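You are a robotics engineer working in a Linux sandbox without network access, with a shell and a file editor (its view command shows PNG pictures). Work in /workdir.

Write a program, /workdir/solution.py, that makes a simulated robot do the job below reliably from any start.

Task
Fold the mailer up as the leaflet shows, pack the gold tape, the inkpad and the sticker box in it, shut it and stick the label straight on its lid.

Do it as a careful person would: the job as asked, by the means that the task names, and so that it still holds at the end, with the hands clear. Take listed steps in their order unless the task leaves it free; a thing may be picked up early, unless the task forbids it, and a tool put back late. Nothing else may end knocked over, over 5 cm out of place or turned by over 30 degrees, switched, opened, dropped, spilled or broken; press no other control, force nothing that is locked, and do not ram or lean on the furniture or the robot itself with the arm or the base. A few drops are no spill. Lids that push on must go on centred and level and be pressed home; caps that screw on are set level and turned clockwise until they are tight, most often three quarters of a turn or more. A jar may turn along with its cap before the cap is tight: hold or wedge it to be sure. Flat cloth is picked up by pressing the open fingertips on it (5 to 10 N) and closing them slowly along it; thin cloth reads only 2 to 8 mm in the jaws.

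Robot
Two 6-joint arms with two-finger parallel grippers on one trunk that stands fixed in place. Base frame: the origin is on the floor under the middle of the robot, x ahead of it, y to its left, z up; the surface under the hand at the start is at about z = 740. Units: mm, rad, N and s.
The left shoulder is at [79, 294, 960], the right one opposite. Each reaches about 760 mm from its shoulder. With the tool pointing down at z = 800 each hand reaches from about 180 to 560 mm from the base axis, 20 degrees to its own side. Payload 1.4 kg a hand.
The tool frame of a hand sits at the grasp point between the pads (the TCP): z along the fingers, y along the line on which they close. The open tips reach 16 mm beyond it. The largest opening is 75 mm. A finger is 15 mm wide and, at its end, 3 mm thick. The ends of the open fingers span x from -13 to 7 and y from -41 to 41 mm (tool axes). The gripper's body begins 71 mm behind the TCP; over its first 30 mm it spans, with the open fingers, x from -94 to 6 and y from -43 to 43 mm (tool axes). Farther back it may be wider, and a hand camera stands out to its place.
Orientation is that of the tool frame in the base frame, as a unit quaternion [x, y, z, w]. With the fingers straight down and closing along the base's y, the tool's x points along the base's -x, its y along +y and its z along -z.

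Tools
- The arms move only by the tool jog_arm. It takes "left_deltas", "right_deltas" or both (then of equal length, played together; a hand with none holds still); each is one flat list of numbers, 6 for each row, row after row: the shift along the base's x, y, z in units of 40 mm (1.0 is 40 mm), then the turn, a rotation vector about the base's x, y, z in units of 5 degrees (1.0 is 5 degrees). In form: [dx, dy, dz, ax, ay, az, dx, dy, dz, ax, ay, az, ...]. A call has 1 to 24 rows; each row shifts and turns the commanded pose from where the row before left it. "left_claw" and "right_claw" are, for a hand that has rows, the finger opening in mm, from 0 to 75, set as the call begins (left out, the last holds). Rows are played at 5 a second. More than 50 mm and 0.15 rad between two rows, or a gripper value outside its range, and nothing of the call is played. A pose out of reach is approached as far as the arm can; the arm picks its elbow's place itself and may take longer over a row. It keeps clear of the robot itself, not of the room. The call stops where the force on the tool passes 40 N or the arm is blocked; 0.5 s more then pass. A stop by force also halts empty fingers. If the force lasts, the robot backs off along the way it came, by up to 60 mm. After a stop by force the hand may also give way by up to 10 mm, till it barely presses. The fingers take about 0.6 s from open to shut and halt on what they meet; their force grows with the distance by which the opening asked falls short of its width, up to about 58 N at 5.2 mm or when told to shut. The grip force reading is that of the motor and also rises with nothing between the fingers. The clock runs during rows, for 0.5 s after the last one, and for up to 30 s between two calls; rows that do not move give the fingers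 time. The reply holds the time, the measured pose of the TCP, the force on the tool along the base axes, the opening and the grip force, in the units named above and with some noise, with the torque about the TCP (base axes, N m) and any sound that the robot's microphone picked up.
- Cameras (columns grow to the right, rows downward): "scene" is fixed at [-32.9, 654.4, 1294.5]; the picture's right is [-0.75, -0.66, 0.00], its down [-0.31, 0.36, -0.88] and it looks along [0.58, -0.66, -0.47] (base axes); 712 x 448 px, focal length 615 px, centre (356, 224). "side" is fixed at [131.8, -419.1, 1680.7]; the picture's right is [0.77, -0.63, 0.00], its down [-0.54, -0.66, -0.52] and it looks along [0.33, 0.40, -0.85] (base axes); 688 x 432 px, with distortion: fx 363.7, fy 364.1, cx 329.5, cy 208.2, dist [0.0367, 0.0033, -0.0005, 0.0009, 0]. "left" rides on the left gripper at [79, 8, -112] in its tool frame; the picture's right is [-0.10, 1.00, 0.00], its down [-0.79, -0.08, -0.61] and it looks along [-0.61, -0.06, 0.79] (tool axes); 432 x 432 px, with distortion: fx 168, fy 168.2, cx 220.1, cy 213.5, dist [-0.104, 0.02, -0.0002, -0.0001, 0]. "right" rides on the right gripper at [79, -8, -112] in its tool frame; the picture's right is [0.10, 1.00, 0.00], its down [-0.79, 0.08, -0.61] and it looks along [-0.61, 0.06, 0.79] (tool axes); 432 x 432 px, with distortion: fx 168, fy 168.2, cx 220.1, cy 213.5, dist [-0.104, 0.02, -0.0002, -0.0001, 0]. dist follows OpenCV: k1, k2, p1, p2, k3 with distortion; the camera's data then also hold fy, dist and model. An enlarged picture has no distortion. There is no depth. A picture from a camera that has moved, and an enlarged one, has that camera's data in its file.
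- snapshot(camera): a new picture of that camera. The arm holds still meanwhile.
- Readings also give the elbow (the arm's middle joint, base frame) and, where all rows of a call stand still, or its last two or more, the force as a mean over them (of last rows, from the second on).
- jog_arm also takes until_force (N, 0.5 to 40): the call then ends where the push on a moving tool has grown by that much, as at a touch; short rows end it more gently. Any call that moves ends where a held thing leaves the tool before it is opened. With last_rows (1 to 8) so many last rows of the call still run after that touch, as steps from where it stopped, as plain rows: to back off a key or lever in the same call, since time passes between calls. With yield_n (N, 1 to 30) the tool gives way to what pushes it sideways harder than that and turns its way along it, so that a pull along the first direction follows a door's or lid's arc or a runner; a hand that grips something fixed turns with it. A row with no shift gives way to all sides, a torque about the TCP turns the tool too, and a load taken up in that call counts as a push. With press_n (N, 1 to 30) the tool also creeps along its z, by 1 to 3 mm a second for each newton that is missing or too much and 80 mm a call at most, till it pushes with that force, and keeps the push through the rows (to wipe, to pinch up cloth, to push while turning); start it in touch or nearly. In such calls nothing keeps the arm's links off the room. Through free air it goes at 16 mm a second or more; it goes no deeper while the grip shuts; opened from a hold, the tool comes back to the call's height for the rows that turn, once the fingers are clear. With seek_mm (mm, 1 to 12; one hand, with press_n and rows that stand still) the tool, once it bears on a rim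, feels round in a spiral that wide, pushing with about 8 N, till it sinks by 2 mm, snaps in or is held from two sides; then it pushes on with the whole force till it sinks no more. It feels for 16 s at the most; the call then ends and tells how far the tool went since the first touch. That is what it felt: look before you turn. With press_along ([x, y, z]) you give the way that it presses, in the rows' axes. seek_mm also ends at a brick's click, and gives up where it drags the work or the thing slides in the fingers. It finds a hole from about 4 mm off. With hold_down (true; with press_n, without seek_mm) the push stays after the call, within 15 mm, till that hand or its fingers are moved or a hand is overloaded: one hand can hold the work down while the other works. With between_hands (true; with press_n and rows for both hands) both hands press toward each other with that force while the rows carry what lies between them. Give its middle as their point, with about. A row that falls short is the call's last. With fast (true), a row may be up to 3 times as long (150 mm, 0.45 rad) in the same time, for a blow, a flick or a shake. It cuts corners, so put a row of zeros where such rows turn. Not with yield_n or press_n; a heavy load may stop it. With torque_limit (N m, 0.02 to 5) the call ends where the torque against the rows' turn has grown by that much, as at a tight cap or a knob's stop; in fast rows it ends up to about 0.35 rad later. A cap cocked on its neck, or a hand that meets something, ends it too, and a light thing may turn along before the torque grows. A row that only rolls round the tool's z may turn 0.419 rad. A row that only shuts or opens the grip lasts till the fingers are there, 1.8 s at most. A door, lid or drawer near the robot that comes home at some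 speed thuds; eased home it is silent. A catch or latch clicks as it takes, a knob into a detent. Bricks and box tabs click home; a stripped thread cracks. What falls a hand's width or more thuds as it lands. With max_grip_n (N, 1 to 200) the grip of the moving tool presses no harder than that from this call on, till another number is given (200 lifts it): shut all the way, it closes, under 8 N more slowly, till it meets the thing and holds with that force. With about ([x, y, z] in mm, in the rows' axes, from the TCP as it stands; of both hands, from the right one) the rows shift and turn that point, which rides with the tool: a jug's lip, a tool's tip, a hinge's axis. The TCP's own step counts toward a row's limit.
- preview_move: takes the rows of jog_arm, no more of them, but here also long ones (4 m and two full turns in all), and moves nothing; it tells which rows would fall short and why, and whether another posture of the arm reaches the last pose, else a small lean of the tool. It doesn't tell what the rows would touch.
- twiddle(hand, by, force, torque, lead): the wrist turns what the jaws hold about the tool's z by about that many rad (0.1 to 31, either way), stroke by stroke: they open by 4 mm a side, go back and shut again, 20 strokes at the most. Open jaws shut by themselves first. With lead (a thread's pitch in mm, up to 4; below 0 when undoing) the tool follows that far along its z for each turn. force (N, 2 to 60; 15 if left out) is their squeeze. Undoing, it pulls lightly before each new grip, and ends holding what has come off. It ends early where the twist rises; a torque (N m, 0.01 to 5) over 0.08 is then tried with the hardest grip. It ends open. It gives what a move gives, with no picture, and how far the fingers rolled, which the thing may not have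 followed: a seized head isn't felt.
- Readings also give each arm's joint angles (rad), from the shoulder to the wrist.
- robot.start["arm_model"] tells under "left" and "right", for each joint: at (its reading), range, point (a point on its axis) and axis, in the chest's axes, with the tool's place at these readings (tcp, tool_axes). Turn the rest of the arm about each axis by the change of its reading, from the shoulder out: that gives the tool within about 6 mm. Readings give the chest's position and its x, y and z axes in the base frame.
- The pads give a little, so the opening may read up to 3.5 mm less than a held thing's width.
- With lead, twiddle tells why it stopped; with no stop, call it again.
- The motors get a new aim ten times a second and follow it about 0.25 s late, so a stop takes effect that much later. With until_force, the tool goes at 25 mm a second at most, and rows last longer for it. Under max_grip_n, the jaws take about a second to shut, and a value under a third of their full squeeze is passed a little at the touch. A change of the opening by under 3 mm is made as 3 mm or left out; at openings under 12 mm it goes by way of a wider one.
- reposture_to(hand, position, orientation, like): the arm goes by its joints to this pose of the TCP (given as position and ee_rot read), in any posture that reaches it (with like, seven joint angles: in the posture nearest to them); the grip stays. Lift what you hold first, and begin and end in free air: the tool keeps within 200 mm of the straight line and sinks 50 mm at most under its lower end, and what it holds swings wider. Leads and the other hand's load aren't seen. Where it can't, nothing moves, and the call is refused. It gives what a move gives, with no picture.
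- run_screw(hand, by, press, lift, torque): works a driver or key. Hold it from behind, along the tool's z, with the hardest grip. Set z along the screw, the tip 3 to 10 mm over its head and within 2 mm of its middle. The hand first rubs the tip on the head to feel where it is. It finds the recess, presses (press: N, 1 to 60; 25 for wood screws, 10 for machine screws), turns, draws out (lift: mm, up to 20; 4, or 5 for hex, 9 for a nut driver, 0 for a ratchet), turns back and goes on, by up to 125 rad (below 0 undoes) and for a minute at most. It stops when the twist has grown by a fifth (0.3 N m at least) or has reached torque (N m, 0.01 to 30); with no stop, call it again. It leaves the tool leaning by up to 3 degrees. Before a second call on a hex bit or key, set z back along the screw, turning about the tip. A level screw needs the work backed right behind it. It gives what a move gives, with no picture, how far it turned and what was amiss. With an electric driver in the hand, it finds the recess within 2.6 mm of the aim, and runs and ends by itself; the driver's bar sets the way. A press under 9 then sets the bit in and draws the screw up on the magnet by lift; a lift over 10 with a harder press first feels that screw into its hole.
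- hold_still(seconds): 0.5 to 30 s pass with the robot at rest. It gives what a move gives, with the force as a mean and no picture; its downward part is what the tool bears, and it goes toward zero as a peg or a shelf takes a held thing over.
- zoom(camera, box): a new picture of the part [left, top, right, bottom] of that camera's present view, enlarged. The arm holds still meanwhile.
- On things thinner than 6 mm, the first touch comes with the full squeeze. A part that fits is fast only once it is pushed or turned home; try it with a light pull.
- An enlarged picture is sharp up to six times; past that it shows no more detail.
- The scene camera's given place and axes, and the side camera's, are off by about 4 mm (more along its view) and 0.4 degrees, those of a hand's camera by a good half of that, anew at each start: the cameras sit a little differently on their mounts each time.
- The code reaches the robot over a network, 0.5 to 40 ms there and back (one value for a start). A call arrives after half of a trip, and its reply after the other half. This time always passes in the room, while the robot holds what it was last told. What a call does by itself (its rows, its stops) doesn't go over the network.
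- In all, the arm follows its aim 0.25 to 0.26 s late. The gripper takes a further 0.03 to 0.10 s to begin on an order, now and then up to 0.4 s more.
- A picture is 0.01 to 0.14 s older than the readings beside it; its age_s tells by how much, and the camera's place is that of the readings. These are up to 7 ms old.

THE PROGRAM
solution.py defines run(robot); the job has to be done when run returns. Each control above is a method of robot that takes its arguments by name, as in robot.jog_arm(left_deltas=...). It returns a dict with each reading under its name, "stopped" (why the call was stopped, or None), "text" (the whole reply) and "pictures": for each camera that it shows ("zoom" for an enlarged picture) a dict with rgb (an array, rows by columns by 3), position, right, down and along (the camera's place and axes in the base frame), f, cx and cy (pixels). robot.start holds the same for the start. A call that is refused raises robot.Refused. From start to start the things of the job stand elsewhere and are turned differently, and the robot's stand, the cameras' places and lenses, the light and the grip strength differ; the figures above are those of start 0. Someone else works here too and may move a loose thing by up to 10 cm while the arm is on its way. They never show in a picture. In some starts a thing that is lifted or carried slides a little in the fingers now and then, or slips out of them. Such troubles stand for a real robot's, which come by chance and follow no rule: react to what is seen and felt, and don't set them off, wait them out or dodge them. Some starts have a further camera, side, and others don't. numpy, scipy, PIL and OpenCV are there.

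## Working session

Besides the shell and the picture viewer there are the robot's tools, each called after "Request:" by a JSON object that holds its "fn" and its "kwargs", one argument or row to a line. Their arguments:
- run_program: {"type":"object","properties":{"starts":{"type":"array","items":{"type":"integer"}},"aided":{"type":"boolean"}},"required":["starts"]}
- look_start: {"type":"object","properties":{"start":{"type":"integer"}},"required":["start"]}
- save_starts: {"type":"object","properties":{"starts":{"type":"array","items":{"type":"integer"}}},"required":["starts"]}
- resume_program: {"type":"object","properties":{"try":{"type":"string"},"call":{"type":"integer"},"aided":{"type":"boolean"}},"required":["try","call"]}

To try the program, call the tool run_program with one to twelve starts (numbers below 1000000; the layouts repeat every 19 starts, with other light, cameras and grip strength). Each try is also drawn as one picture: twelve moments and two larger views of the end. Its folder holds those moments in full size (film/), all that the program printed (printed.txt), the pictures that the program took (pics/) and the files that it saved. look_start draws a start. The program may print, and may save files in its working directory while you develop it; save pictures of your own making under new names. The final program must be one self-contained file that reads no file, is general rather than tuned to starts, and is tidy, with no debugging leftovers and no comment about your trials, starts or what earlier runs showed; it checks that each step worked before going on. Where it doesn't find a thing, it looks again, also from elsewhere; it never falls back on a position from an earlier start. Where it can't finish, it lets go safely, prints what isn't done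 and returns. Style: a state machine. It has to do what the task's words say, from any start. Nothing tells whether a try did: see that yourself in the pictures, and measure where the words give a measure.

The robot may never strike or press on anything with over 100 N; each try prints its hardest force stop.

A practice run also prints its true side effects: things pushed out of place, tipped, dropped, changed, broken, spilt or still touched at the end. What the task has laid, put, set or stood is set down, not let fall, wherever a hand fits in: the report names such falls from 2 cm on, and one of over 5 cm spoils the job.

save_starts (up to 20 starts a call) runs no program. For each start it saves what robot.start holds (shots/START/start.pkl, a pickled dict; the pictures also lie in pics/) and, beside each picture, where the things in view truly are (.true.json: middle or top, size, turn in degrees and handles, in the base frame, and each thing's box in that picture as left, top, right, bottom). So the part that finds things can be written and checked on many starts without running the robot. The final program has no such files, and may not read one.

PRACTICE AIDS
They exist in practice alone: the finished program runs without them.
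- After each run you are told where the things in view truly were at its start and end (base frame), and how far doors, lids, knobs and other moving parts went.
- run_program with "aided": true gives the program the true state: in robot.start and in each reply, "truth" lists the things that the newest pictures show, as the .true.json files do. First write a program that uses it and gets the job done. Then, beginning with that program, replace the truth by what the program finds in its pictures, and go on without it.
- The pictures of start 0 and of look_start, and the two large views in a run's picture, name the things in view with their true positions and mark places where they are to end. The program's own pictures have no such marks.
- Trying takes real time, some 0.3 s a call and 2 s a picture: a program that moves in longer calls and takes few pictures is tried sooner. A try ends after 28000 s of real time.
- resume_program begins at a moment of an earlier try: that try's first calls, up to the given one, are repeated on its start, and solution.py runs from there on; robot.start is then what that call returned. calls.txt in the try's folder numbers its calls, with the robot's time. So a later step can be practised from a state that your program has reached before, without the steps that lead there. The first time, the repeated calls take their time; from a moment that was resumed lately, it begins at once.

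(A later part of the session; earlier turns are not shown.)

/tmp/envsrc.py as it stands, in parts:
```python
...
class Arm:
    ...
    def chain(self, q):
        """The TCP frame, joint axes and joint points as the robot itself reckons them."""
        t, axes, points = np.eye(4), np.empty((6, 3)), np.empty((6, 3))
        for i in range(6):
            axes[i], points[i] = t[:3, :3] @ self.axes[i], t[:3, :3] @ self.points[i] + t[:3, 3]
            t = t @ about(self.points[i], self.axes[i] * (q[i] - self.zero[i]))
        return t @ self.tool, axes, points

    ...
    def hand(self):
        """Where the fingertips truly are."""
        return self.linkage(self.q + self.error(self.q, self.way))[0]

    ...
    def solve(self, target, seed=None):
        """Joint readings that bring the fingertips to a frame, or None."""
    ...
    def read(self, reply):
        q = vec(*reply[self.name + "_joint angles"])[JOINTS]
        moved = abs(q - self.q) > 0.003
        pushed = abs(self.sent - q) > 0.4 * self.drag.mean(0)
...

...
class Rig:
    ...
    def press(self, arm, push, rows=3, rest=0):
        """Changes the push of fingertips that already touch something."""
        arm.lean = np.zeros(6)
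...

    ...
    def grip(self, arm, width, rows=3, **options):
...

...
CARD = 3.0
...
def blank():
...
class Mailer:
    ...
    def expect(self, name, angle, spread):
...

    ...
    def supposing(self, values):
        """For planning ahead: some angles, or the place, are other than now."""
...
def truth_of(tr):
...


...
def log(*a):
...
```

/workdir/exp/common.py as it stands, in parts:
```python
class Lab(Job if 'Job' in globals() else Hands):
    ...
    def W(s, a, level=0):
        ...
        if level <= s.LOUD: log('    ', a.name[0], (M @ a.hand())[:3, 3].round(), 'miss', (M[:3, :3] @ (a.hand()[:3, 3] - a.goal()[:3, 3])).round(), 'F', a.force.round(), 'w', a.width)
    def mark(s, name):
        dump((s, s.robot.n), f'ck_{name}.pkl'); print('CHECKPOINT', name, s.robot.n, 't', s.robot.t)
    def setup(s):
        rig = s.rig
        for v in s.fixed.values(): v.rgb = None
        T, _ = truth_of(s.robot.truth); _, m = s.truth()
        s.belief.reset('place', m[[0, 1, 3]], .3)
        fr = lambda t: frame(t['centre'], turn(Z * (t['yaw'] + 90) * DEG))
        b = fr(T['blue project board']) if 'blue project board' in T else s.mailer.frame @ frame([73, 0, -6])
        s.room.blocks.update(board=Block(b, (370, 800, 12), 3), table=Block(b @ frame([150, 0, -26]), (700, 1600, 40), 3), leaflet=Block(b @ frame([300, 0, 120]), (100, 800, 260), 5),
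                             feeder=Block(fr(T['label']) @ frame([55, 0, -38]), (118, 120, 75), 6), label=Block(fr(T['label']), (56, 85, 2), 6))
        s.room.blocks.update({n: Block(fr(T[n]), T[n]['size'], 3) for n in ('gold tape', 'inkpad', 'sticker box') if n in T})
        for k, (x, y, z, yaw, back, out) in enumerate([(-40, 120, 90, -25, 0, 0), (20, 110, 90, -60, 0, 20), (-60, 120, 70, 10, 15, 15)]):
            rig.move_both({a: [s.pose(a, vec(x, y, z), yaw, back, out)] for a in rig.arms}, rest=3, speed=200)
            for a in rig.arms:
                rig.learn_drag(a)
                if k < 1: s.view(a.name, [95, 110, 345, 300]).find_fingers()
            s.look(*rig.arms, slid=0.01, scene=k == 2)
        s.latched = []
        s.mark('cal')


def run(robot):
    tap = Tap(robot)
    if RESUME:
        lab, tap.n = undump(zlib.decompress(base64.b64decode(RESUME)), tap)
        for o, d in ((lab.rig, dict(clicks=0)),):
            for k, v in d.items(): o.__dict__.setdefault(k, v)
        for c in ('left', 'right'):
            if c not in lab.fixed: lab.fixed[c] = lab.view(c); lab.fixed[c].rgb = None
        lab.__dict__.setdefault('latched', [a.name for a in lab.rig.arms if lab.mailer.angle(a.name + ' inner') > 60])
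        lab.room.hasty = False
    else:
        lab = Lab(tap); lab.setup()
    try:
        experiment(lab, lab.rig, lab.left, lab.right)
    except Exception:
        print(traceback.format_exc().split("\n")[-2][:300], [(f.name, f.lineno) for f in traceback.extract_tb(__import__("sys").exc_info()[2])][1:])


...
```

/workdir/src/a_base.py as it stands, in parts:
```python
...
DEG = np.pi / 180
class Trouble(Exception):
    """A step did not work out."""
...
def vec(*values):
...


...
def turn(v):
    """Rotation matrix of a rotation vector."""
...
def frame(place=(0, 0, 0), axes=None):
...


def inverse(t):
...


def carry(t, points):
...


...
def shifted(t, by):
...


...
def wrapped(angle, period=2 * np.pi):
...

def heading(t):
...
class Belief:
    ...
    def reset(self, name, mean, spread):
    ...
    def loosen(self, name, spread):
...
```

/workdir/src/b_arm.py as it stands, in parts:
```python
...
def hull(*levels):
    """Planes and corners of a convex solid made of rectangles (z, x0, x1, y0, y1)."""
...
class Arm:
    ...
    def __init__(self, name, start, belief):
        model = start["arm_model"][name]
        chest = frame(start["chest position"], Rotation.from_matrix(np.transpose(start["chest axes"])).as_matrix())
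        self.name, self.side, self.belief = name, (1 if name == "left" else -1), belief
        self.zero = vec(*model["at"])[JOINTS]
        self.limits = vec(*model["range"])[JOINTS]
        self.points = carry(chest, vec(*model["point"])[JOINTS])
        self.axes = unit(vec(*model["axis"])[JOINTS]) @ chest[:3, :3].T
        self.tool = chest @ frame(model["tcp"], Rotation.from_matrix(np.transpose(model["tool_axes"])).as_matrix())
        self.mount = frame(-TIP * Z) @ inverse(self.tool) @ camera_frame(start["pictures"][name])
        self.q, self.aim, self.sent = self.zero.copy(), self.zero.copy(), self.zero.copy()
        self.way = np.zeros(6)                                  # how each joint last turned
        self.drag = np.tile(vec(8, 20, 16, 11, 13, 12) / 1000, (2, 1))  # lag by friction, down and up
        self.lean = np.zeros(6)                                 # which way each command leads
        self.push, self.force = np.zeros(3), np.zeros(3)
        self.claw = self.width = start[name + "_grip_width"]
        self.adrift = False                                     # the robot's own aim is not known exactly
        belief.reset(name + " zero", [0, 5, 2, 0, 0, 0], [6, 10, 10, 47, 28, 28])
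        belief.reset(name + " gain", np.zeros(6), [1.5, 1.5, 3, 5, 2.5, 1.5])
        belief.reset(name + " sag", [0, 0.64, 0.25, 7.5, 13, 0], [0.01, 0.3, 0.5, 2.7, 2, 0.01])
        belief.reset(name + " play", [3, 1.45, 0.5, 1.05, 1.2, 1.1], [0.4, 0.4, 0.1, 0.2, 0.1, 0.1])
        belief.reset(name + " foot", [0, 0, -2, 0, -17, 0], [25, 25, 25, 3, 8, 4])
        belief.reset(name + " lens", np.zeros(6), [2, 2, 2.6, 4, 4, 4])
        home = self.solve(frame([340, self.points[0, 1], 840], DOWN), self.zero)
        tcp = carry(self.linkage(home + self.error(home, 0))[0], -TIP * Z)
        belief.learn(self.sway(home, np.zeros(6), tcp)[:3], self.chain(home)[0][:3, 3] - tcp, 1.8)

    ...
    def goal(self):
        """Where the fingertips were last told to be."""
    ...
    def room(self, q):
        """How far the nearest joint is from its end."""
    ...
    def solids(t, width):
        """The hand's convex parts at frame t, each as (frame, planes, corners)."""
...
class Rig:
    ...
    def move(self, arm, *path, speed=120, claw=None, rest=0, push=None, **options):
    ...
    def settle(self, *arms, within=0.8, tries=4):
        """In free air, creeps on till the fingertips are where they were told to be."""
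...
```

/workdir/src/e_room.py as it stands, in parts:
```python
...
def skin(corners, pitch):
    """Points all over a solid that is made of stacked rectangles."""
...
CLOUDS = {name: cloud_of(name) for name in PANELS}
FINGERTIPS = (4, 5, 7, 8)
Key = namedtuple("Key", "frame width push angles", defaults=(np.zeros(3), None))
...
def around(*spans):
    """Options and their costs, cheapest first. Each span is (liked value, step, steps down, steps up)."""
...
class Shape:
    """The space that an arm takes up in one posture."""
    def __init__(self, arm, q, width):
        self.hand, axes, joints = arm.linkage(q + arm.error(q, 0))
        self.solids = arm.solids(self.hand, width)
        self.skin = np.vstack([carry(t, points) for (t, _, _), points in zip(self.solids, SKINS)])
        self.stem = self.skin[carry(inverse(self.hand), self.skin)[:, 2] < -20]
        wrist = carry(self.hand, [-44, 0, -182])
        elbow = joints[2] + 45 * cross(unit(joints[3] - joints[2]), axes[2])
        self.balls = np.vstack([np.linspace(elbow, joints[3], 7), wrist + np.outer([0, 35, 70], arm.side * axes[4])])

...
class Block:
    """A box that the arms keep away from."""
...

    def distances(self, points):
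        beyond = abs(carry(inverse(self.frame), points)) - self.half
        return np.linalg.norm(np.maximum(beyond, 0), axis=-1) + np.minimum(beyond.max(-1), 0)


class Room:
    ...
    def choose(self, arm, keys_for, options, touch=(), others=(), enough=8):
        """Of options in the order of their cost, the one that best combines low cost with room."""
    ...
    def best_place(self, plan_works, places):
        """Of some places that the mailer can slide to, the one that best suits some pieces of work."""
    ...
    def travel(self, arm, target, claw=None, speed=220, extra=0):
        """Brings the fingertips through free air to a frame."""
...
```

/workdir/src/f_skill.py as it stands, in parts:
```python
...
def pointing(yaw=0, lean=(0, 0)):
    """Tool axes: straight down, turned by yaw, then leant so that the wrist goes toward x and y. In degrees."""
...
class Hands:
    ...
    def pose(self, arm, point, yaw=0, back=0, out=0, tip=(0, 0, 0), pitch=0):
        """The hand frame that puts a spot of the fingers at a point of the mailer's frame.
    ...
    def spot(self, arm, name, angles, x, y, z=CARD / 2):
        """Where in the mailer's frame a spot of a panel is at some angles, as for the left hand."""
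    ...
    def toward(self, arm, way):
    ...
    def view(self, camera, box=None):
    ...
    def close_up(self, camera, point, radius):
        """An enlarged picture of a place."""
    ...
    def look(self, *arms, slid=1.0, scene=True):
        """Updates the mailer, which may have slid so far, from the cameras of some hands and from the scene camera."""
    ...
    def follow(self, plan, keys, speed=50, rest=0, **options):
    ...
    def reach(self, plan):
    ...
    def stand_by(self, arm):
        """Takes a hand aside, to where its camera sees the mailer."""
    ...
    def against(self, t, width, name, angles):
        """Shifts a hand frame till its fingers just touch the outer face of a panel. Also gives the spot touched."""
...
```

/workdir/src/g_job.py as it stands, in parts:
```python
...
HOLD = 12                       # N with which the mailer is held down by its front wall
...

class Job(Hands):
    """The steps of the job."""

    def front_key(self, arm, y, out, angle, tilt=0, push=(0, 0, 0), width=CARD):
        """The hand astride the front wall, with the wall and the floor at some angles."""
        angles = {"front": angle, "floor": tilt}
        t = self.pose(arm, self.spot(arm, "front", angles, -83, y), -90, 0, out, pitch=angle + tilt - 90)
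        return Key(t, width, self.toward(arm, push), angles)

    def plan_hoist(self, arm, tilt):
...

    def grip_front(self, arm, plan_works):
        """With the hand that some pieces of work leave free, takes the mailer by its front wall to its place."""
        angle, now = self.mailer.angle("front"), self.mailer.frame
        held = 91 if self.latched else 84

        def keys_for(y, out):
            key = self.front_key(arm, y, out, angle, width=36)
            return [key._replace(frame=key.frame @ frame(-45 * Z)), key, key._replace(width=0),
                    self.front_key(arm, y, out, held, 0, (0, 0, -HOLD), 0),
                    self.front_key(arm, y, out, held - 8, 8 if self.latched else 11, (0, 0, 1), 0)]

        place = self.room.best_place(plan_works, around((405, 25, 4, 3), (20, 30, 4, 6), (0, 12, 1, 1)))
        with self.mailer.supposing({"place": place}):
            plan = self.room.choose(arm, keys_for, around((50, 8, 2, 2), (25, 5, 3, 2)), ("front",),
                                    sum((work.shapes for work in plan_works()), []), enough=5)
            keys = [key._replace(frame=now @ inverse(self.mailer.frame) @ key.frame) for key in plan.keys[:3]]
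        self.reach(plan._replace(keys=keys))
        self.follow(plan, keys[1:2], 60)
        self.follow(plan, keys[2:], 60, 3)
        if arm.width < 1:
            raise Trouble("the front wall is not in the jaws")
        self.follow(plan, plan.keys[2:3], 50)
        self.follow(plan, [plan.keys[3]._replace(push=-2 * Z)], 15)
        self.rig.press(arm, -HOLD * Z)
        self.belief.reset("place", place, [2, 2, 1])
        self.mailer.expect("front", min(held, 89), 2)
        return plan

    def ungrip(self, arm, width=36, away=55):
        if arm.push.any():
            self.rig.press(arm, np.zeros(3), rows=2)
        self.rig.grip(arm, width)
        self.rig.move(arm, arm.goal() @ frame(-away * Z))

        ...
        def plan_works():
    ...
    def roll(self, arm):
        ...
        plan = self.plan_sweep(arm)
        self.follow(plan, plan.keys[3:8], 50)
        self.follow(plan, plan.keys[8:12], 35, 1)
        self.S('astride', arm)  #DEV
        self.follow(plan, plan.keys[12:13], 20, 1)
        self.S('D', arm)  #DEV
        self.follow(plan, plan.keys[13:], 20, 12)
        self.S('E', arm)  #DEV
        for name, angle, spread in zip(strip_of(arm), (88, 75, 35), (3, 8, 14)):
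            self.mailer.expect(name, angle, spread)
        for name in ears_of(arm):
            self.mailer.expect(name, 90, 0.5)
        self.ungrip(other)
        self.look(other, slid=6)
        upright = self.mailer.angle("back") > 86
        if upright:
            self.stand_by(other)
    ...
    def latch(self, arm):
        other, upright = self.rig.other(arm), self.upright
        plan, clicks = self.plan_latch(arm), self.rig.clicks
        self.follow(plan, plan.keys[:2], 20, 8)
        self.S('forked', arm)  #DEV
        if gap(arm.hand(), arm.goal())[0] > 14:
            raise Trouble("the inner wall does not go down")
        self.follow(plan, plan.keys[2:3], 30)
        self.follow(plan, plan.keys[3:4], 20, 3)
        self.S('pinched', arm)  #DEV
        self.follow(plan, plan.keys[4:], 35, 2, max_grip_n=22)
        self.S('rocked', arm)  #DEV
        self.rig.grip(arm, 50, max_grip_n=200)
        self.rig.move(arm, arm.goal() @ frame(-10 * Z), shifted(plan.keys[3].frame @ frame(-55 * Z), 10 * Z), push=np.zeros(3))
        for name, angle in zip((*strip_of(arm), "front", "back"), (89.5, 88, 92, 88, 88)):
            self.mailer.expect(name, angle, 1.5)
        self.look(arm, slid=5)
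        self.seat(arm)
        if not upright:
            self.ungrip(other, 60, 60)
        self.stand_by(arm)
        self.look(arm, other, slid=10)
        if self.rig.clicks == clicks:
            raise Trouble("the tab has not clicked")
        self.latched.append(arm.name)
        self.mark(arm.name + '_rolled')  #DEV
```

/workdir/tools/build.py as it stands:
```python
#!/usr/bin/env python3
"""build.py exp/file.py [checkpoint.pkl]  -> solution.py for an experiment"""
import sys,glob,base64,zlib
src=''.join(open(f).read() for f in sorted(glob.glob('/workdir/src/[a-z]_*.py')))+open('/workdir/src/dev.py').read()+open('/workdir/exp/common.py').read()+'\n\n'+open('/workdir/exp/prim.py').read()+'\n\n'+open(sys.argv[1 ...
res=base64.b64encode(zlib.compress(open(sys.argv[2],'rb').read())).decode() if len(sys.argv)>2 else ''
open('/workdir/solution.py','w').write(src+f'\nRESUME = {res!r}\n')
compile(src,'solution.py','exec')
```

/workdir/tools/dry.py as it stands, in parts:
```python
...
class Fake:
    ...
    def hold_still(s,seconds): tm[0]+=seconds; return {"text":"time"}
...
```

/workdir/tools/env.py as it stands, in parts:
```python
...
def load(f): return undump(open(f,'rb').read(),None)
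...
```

```bash
cd /workdir && python3 - <<'E'
p='src/g_job.py';s=open(p).read()
s=s.replace('''        self.rig.grip(arm, 50, max_grip_n=200)
''','''        self.rig.press(arm, np.zeros(3), rest=1)
        self.rig.grip(arm, 50, max_grip_n=200)
''').replace("shifted(plan.keys[3].frame @ frame(-55 * Z), 10 * Z), push=np.zeros(3))","shifted(plan.keys[3].frame @ frame(-55 * Z), 10 * Z), speed=70)")
s=s.replace("(88, 75, 35), (3, 8, 14)","(89, 92 if self.latched else 70, 40), (3, 8, 14)")
open(p,'w').write(s)
E
cat > /tmp/t.py <<'E'
exec(open('/workdir/tools/env.py').read())
s,n=load('/workdir/runs/067_start3/ck_right_rolled.pkl')
L=s.left
log(L.limits.T.round(2).tolist());log(L.chain(vec(0,1.57,0,0,1.57,0))[2],L.chain(vec(0,1.57,0,0,1.57,0))[0][:3])
for e in (0,.1,.2,.3,.4,.5): P=L.chain(vec(0,1.57,e,0,1.57,0))[2];print(e,np.linalg.norm(P[3]-P[1]).round(1),end=' ')
print()
for yaw,back in ((0,0),(0,20),(0,35),(0,43),(-20,48),(-30,52),(-45,55),(-90,55),(-90,65),(70,65)):
    r=400
    while L.solve(frame([r+5,300,757],pointing(yaw,(-back,0)))) is not None: r+=5
    q=L.solve(frame([r,300,757],pointing(yaw,(-back,0))))
    if q is None: print(yaw,back,None);continue
    S=Shape(L,q,60 if abs(yaw)<50 else 0);print(yaw,back,r-60,q.round(2).tolist(),'low',round(S.stem[:,2].min()-752),'tilt of closing axis',round(np.degrees(np.arcsin(S.hand[2,1]))))
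E
python3 /tmp/t.py; python3 - <<'E'
import json,glob,numpy as np
for s in range(19):
    T={}
    for f in glob.glob(f'/workdir/shots/{s}/pics/*.true.json'):
        d=json.load(open(f))
        for t in (d if isinstance(d,list) else d['things']): T[t['name']]=t
    print(s,[int(np.hypot(T[n]['centre'][0]-60,T[n]['centre'][1]-300)) for n in ('gold tape','inkpad','sticker box')],end='; ')
E
```

```text
[[-2.58, -1.54, 0.03, -1.54, 0.03, -2.06], [3.02, 2.06, 3.05, 1.54, 3.11, 2.06]]
[[60.1,300.1,919.2],
[80.1,300.1,960.1],
[344.1,300.1,960.4],
[589.1,300.1,1020.5],
[663.1,300.1,1060.1],
[698.4,300.1,1020.7]] [[0,0,1,829.4],
[0,1,-0,300],
[-1,0,0,976.7]]
0 512.5 0.1 515.0 0.2 516.2 0.3 516.0 0.4 514.6 0.5 511.9 
0 0 505 [0.01, 1.33, 0.5, 1.23, 1.6, 0.02] low 27 tilt of closing axis 0
0 20 595 [0.01, 1.33, 0.51, 0.87, 1.6, 0.02] low 24 tilt of closing axis 0
0 35 665 [0.01, 1.42, 0.4, 0.61, 1.6, 0.03] low 20 tilt of closing axis 0
0 43 695 [0.01, 1.41, 0.49, 0.39, 1.6, 0.03] low 12 tilt of closing axis 0
-20 48 715 [0.04, 1.44, 0.5, 0.27, 1.62, -0.31] low -3 tilt of closing axis 15
-30 52 730 [0.05, 1.46, 0.51, 0.17, 1.63, -0.47] low -10 tilt of closing axis 23
-45 55 745 [0.06, 1.53, 0.44, 0.12, 1.64, -0.73] low -8 tilt of closing axis 35
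-90 55 None
-90 65 None
70 65 None
0 [567, 614, 625]; 1 [382, 584, 487]; 2 [475, 298, 466]; 3 [457, 575, 510]; 4 [468, 362, 420]; 5 [635, 461, 658]; 6 [470, 379, 458]; 7 [487, 540, 433]; 8 [511, 401, 482]; 9 [466, 196, 456]; 10 [305, 520, 472]; 11 [279, 502, 424]; 12 [482, 362, 295]; 13 [686, 520, 449]; 14 [519, 379, 539]; 15 [411, 336, 498]; 16 [641, 569, 561]; 17 [464, 392, 629]; 18 [627, 510, 609]; 
```

```bash
cd /workdir && tools/mont.py /tmp/m.png 4 400 $(for s in 1 2 4 5 7 8 9 10 11 13 17 18; do echo shots/$s/pics/*scene.png; done)
```

```text
(no output)
```

View /tmp/m.png

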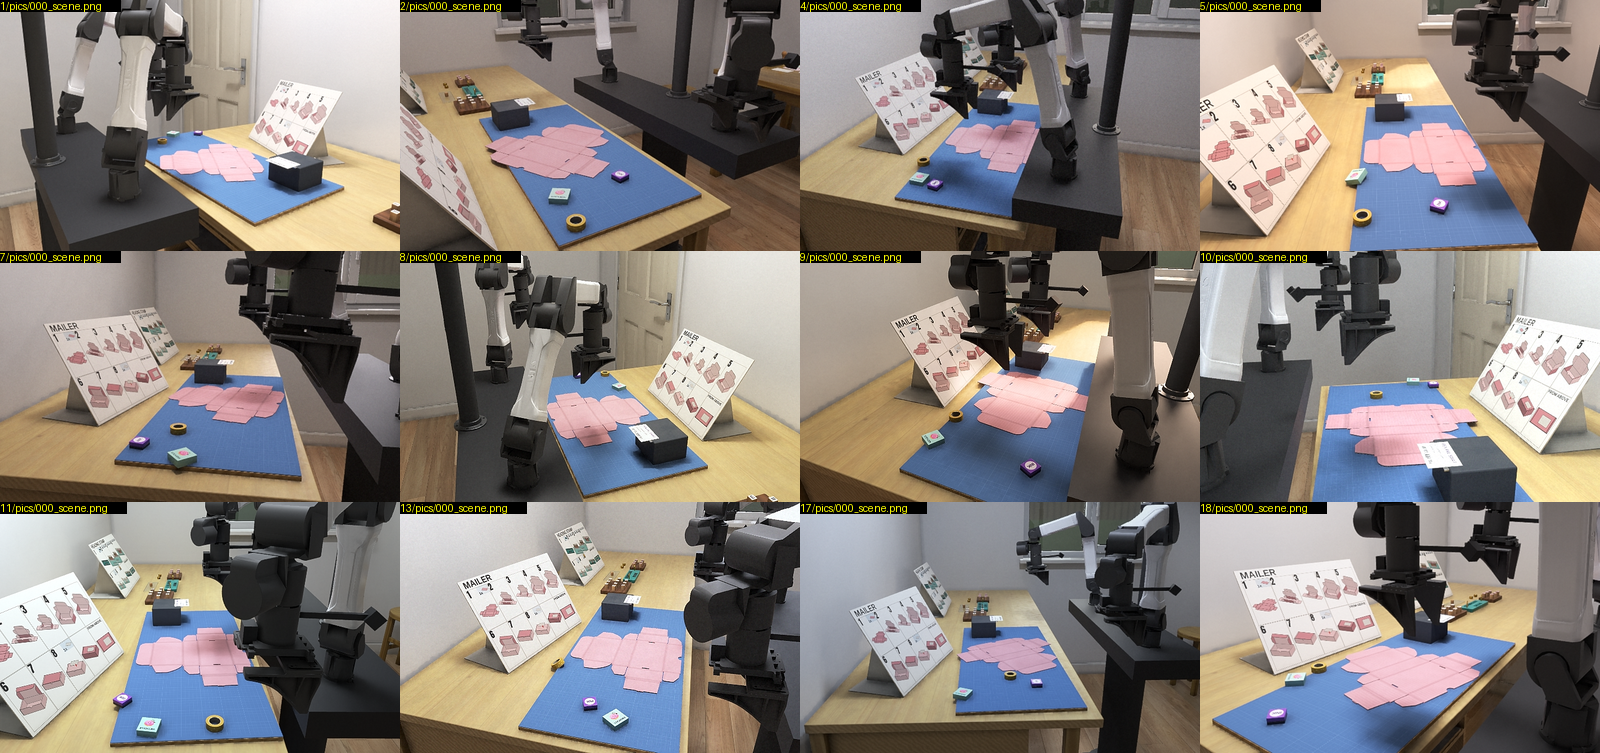

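```bash
cd /workdir
python3 - <<'E'
p='src/b_arm.py';s=open(p).read()
s=s.replace("        self.adrift = False ","        self.cargo = []                                         # what the hand carries, as solids in its frame\n        self.adrift = False ")
open(p,'w').write(s)
p='src/e_room.py';s=open(p).read()
s=s.replace('''        wrist = carry(self.hand, [-44''','''        for t, planes, corners in arm.cargo:
            self.solids.append((self.hand @ t, planes, corners))
            self.skin = np.vstack([self.skin, carry(self.hand @ t, skin(corners, 15))])
        wrist = carry(self.hand, [-44''').replace("FINGERTIPS = (4, 5, 7, 8)","FINGERTIPS = (4, 5, 7, 8, 10)")
s=s.replace('''    def distances(self, points):''','''    def solid(self):
        x, y, z = self.half
        return hull((-z, -x, x, -y, y), (z, -x, x, -y, y))

    def distances(self, points):''')
open(p,'w').write(s)
p='src/g_job.py';s=open(p).read()
s=s.replace('''class Job(Hands):
    """The steps of the job."""''','''class Folding(Hands):
    """The steps that make a box of the blank."""''')
open(p,'w').write(s)
p='exp/common.py';s=open(p).read()
s=s.replace("        lab.room.hasty = False\n","""        lab.room.hasty = False
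        for a in lab.rig.arms: a.__dict__.setdefault('cargo', [])
        lab.__dict__.setdefault('packed', [])
""").replace("s.latched = []","s.latched, s.packed = [], []")
s=s.replace('''    def mark(s''','''    def locate(s, name, arm=None):
        for c in ([arm.name] if arm else []) + ['left', 'scene']:
            if name in s.room.blocks: s.close_up(c, s.room.blocks[name].frame[:3, 3], 110)
            else: s.view(c)
            t = truth_of(s.robot.truth)[0].get(name)
            if t: s.room.blocks[name] = Block(frame(t['centre'], turn(Z * t['yaw'] * DEG)), t['size'], 2); return True
    def mark(s''')
open(p,'w').write(s)
E
cat > src/h_finish.py <<'E'


# ---------------------------------------------------------------- packing, shutting and labelling

GOODS = {"gold tape": 40, "inkpad": 34, "sticker box": 44}      # their widths
GOODS_HEIGHT = 16


class Job(Folding):
    """The steps that fill the box, shut it and label it."""

    @staticmethod
    def round_thing(foot, yaw, lean):
        """The hand frame with level jaws round a low thing that stands at a point."""
        t = frame(foot, turn(yaw * DEG * Z) @ pointing(0, (-lean, 0)))
        return shifted(t @ frame(-6 * X), 3 * Z) @ frame((9 - lean / 12) * vec(np.cos(lean * DEG), 0, -np.sin(lean * DEG)))

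    def plan_pick(self, arm, name):
        """Gives a plan to grip one of the goods, and how far the hand leans in it."""
        thing = self.room.blocks[name]
        foot = carry(thing.frame, -GOODS_HEIGHT / 2 * Z)
        ahead = np.arctan2(*(foot - arm.points[0])[1::-1]) / DEG
        square = name != "gold tape"

        def keys_for(yaw, lean, width):
            t = self.round_thing(foot, yaw, lean)
            return [Key(shifted(t, 28 * Z), width), Key(t, width), Key(shifted(t, 68 * Z), GOODS[name])]

        yaws = ahead + wrapped(heading(thing.frame) / DEG - ahead, 10) + np.arange(-90, 61, 10)
        askew = abs(wrapped(yaws - heading(thing.frame) / DEG, 90)) * square
        options = [(off / 7 + abs(yaw - ahead + 20) / 60 + abs(lean - 18) / 12 + (28 - spare) / 6, (yaw, lean, GOODS[name] + spare))
                   for yaw, off in zip(yaws, askew) if off < 35 for lean in (0, 10, 18, 24, 30, 35, 39, 43) for spare in (28, 18)]
        plan = self.room.choose(arm, keys_for, sorted(options), (name, "board"), self.room.other(arm), 5)
        return plan, np.arccos(-plan.keys[0].frame[2, 2]) / DEG

    def plan_lay(self, arm, name, lean, slot):
        def keys_for(x, y, yaw):
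            t = self.round_thing(carry(self.mailer.frame, [x, y, CARD - 1]), yaw + heading(self.mailer.frame) / DEG, lean)
            return [Key(shifted(t, up * Z), GOODS[name] + 9) for up in (66, 40, 20, 0)]

        return self.room.choose(arm, keys_for, around((-2, 4, 2, 1), (slot, 3, 3, 3), (-90, 8, 2, 3)),
                                ("floor", "board", *GOODS), self.room.other(arm), 4)

    def share_out(self, arm):
        """Lines the goods up across the box; what the hand must lean most for goes farthest from its side."""
        order = sorted(GOODS, key=lambda name: -self.plan_pick(arm, name)[1])
        edges = np.cumsum([-69] + [GOODS[name] + 6.5 for name in order])
        self.slots = dict(zip(order, (edges[1:] + edges[:-1]) / 2))

    def pack(self, arm, name):
        self.reach(self.plan_pick(arm, name)[0])
        self.locate(name, arm)
        plan, lean = self.plan_pick(arm, name)
        self.reach(plan)
        self.rig.settle(arm, within=2, tries=2)
        self.follow(plan, plan.keys[1:2], 40, 1)
        self.rig.grip(arm, 0, 7, max_grip_n=14)
        self.rig.move(arm, plan.keys[2].frame, speed=80)
        thing = self.room.blocks.pop(name)
        arm.cargo = [(inverse(plan.keys[1].frame) @ thing.frame, *thing.solid())]
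        log(name, 'lean %.0f' % lean, 'width', arm.width)  #DEV
        self.room.travel(arm, self.plan_lay(arm, name, lean, self.slots[name]).keys[0].frame, speed=150)
        self.look(arm, slid=3)
        plan = self.plan_lay(arm, name, lean, self.slots[name])
        self.rig.move(arm, plan.keys[0].frame, speed=40)
        self.rig.settle(arm, within=1.5, tries=2)
        self.rig.move(arm, plan.keys[-1].frame, speed=45, rest=1)
        self.W(arm, 1)  #DEV
        thing.frame = arm.hand() @ arm.cargo.pop()[0]
        self.room.blocks[name] = thing
        self.rig.grip(arm, min(arm.width + 10, 75), max_grip_n=200)
        self.rig.move(arm, plan.keys[0].frame, speed=60)
        self.locate(name, arm)
        log('laid', carry(inverse(self.mailer.frame), self.room.blocks[name].frame[:3, 3]), self.slots[name])  #DEV

    def grip_wing(self, arm, plan_works):
        """Holds the lid upright by a flat wing with the hand that some pieces of work leave free."""
        def keys_for(x, y, out):
            t = self.pose(arm, self.spot(arm, "lid", {}, x, y), -90, 0, out,
                          pitch=90 - self.mailer.angle("back") - self.mailer.angle("lid"))
            return [Key(t @ frame(-60 * Z), 40), Key(t, 40), Key(t, 0), Key(t, 0, -8 * Z)]

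        self.take_along(arm, keys_for, around((160, 8, 2, 1), (88, 6, 1, 2), (50, 6, 3, 2)), ("lid", arm.name + " wing"), plan_works)

    def ridge_key(self, arm, y, out, back, x, z, width, push, angles):
        """The hand over the flap's crease, its jaws closing across that."""
        return Key(self.pose(arm, vec(x, y, z), -90, 0, out, pitch=-back), width, self.toward(arm, push), angles)

    def plan_flap(self, arm):
        """Sweeps the flap over with one open finger and pinches it against the lid."""
        ridge_x, _, ridge_z = self.spot(arm, "lid", {}, 202.3, 0)

        def keys_for(y, out, back):
            keys = []
            for angle in (0, 0, 15, 35, 55, 75, 95, 115):
                x, _, z = self.spot(arm, "flap", {"flap": angle}, 235, y, 0)
                push = 5.5 * min(angle / 15, 1) * vec(-np.cos(angle * DEG), 0, -np.sin(angle * DEG))
                key = self.ridge_key(arm, y, out, back, x, z, 56, push, {"flap": angle})
                t = self.against(key.frame, 0, "flap", key.angles)[0]
                keys.append(key._replace(frame=t @ frame(arm.side * (28 if keys else 38) * Y)))
            return keys + [self.ridge_key(arm, y, out, back, ridge_x + x, ridge_z + z, width, push, {"flap": angle})
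                           for x, z, width, push, angle in ((-2, -28, 44, (3, 0, -4), 135), (-2, -28, 0, (0, 0, 0), 170))]

        return self.room.choose(arm, keys_for, around((35, 8, 2, 2), (25, 5, 2, 3), (0, 4, 0, 3)), ("flap", "lid"), enough=5)

    def fold_flap(self, arm):
        other = self.rig.other(arm)
        self.stand_by(arm)
        self.grip_wing(other, lambda: [self.plan_flap(arm)])
        self.look(arm, other, slid=4)
        plan = self.plan_flap(arm)
        self.reach(plan)
        self.follow(plan, plan.keys[1:5], 35, 1)
        self.S('55', arm)  #DEV
        self.follow(plan, plan.keys[5:8], 35, 1)
        self.S('115', arm)  #DEV
        self.follow(plan, plan.keys[8:9], 25, 1)
        self.S('135', arm)  #DEV
        self.follow(plan, plan.keys[9:], 25, 6, max_grip_n=25)
        self.S('pinched', arm)  #DEV
        self.robot.hold_still(seconds=12)
        self.S('held', arm)  #DEV
        self.rig.grip(arm, 75, max_grip_n=200)
        self.rig.move(arm, arm.goal() @ frame(-55 * Z), speed=40)
        self.S('off', arm)  #DEV
        self.ungrip(other, 40, 60)
        self.mailer.expect("flap", 104, 8)
        self.belief.loosen("lid", 5)
        self.look(arm, other, slid=6)
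        self.mark('flap')  #DEV
E
python3 - <<'E'
p='/workdir/src/g_job.py';s=open(p).read()
a=s.index('    def grip_front(');b=s.index('    def ungrip(')
s=s[:a]+'''    def take_along(self, arm, keys_for, options, touch, plan_works):
        """Grips the card so as to leave room for some pieces of work, slides it to a place for them and holds it down."""
        now = self.mailer.frame
        place = self.room.best_place(plan_works, around((405, 25, 4, 3), (20, 30, 4, 6), (0, 12, 1, 1)))
        with self.mailer.supposing({"place": place}):
            plan = self.room.choose(arm, keys_for, options, touch, sum((work.shapes for work in plan_works()), []), enough=5)
            keys = [key._replace(frame=now @ inverse(self.mailer.frame) @ key.frame) for key in plan.keys[:3]]
        self.reach(plan._replace(keys=keys))
        self.follow(plan, keys[1:2], 60)
        self.follow(plan, keys[2:], 60, 3)
        if arm.width < 1:
            raise Trouble("the card is not in the jaws")
        self.follow(plan, plan.keys[2:3], 50)
        self.follow(plan, [plan.keys[3]._replace(push=-2 * Z)], 15)
        self.rig.press(arm, plan.keys[3].push)
        self.belief.reset("place", place, [2, 2, 1])
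        return plan

    def grip_front(self, arm, plan_works):
        angle, held = self.mailer.angle("front"), 91 if self.latched else 84

        def keys_for(y, out):
            key = self.front_key(arm, y, out, angle, width=36)
            return [key._replace(frame=key.frame @ frame(-45 * Z)), key, key._replace(width=0),
                    self.front_key(arm, y, out, held, 0, (0, 0, -HOLD), 0),
                    self.front_key(arm, y, out, held - 8, 8 if self.latched else 11, (0, 0, 1), 0)]

        plan = self.take_along(arm, keys_for, around((50, 8, 2, 2), (25, 5, 3, 2)), ("front",), plan_works)
        self.mailer.expect("front", min(held, 90), 2)
        return plan

'''+s[b:]
open(p,'w').write(s)
E
cat > exp/e2.py <<'E'
def experiment(s, rig, L, R):
    for n in GOODS: s.locate(n)
    s.share_out(L)
    for n in GOODS: s.pack(L, n)
    for n in GOODS: s.room.blocks.pop(n)
    s.mark('packed'); s.LOUD=1
    s.fold_flap(L)
E
tools/build.py exp/e2.py runs/067_start3/ck_right_rolled.pkl && tools/dry.py 3
```

```text
plan plan_pick l (np.float64(-8.000000000000007), 18, 68) room 11 gold tape 1
plan plan_pick l (np.float64(29.000000000000007), 24, 62) room 12 table 1
plan plan_pick l (np.float64(-91.0), 18, 72) room 12 table 1
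plan plan_pick l (np.float64(-8.000000000000007), 18, 68) room 11 gold tape 1
plan plan_pick l (np.float64(-8.000000000000007), 18, 68) room 11 gold tape 1
gold tape lean 18 width 2
no plan (np.float64(-31.0), ('card', 3), [-2.0, -5.25, -90.0]) (np.float64(-24.0), ('card', 3), [-10.0, -2.25, -66.0])
sol.Trouble: the left hand has no room for this [('experiment', 1985), ('pack', 1754), ('plan_lay', 1733), ('choose', 1072)]
dry done 10 s; cpu 5
```

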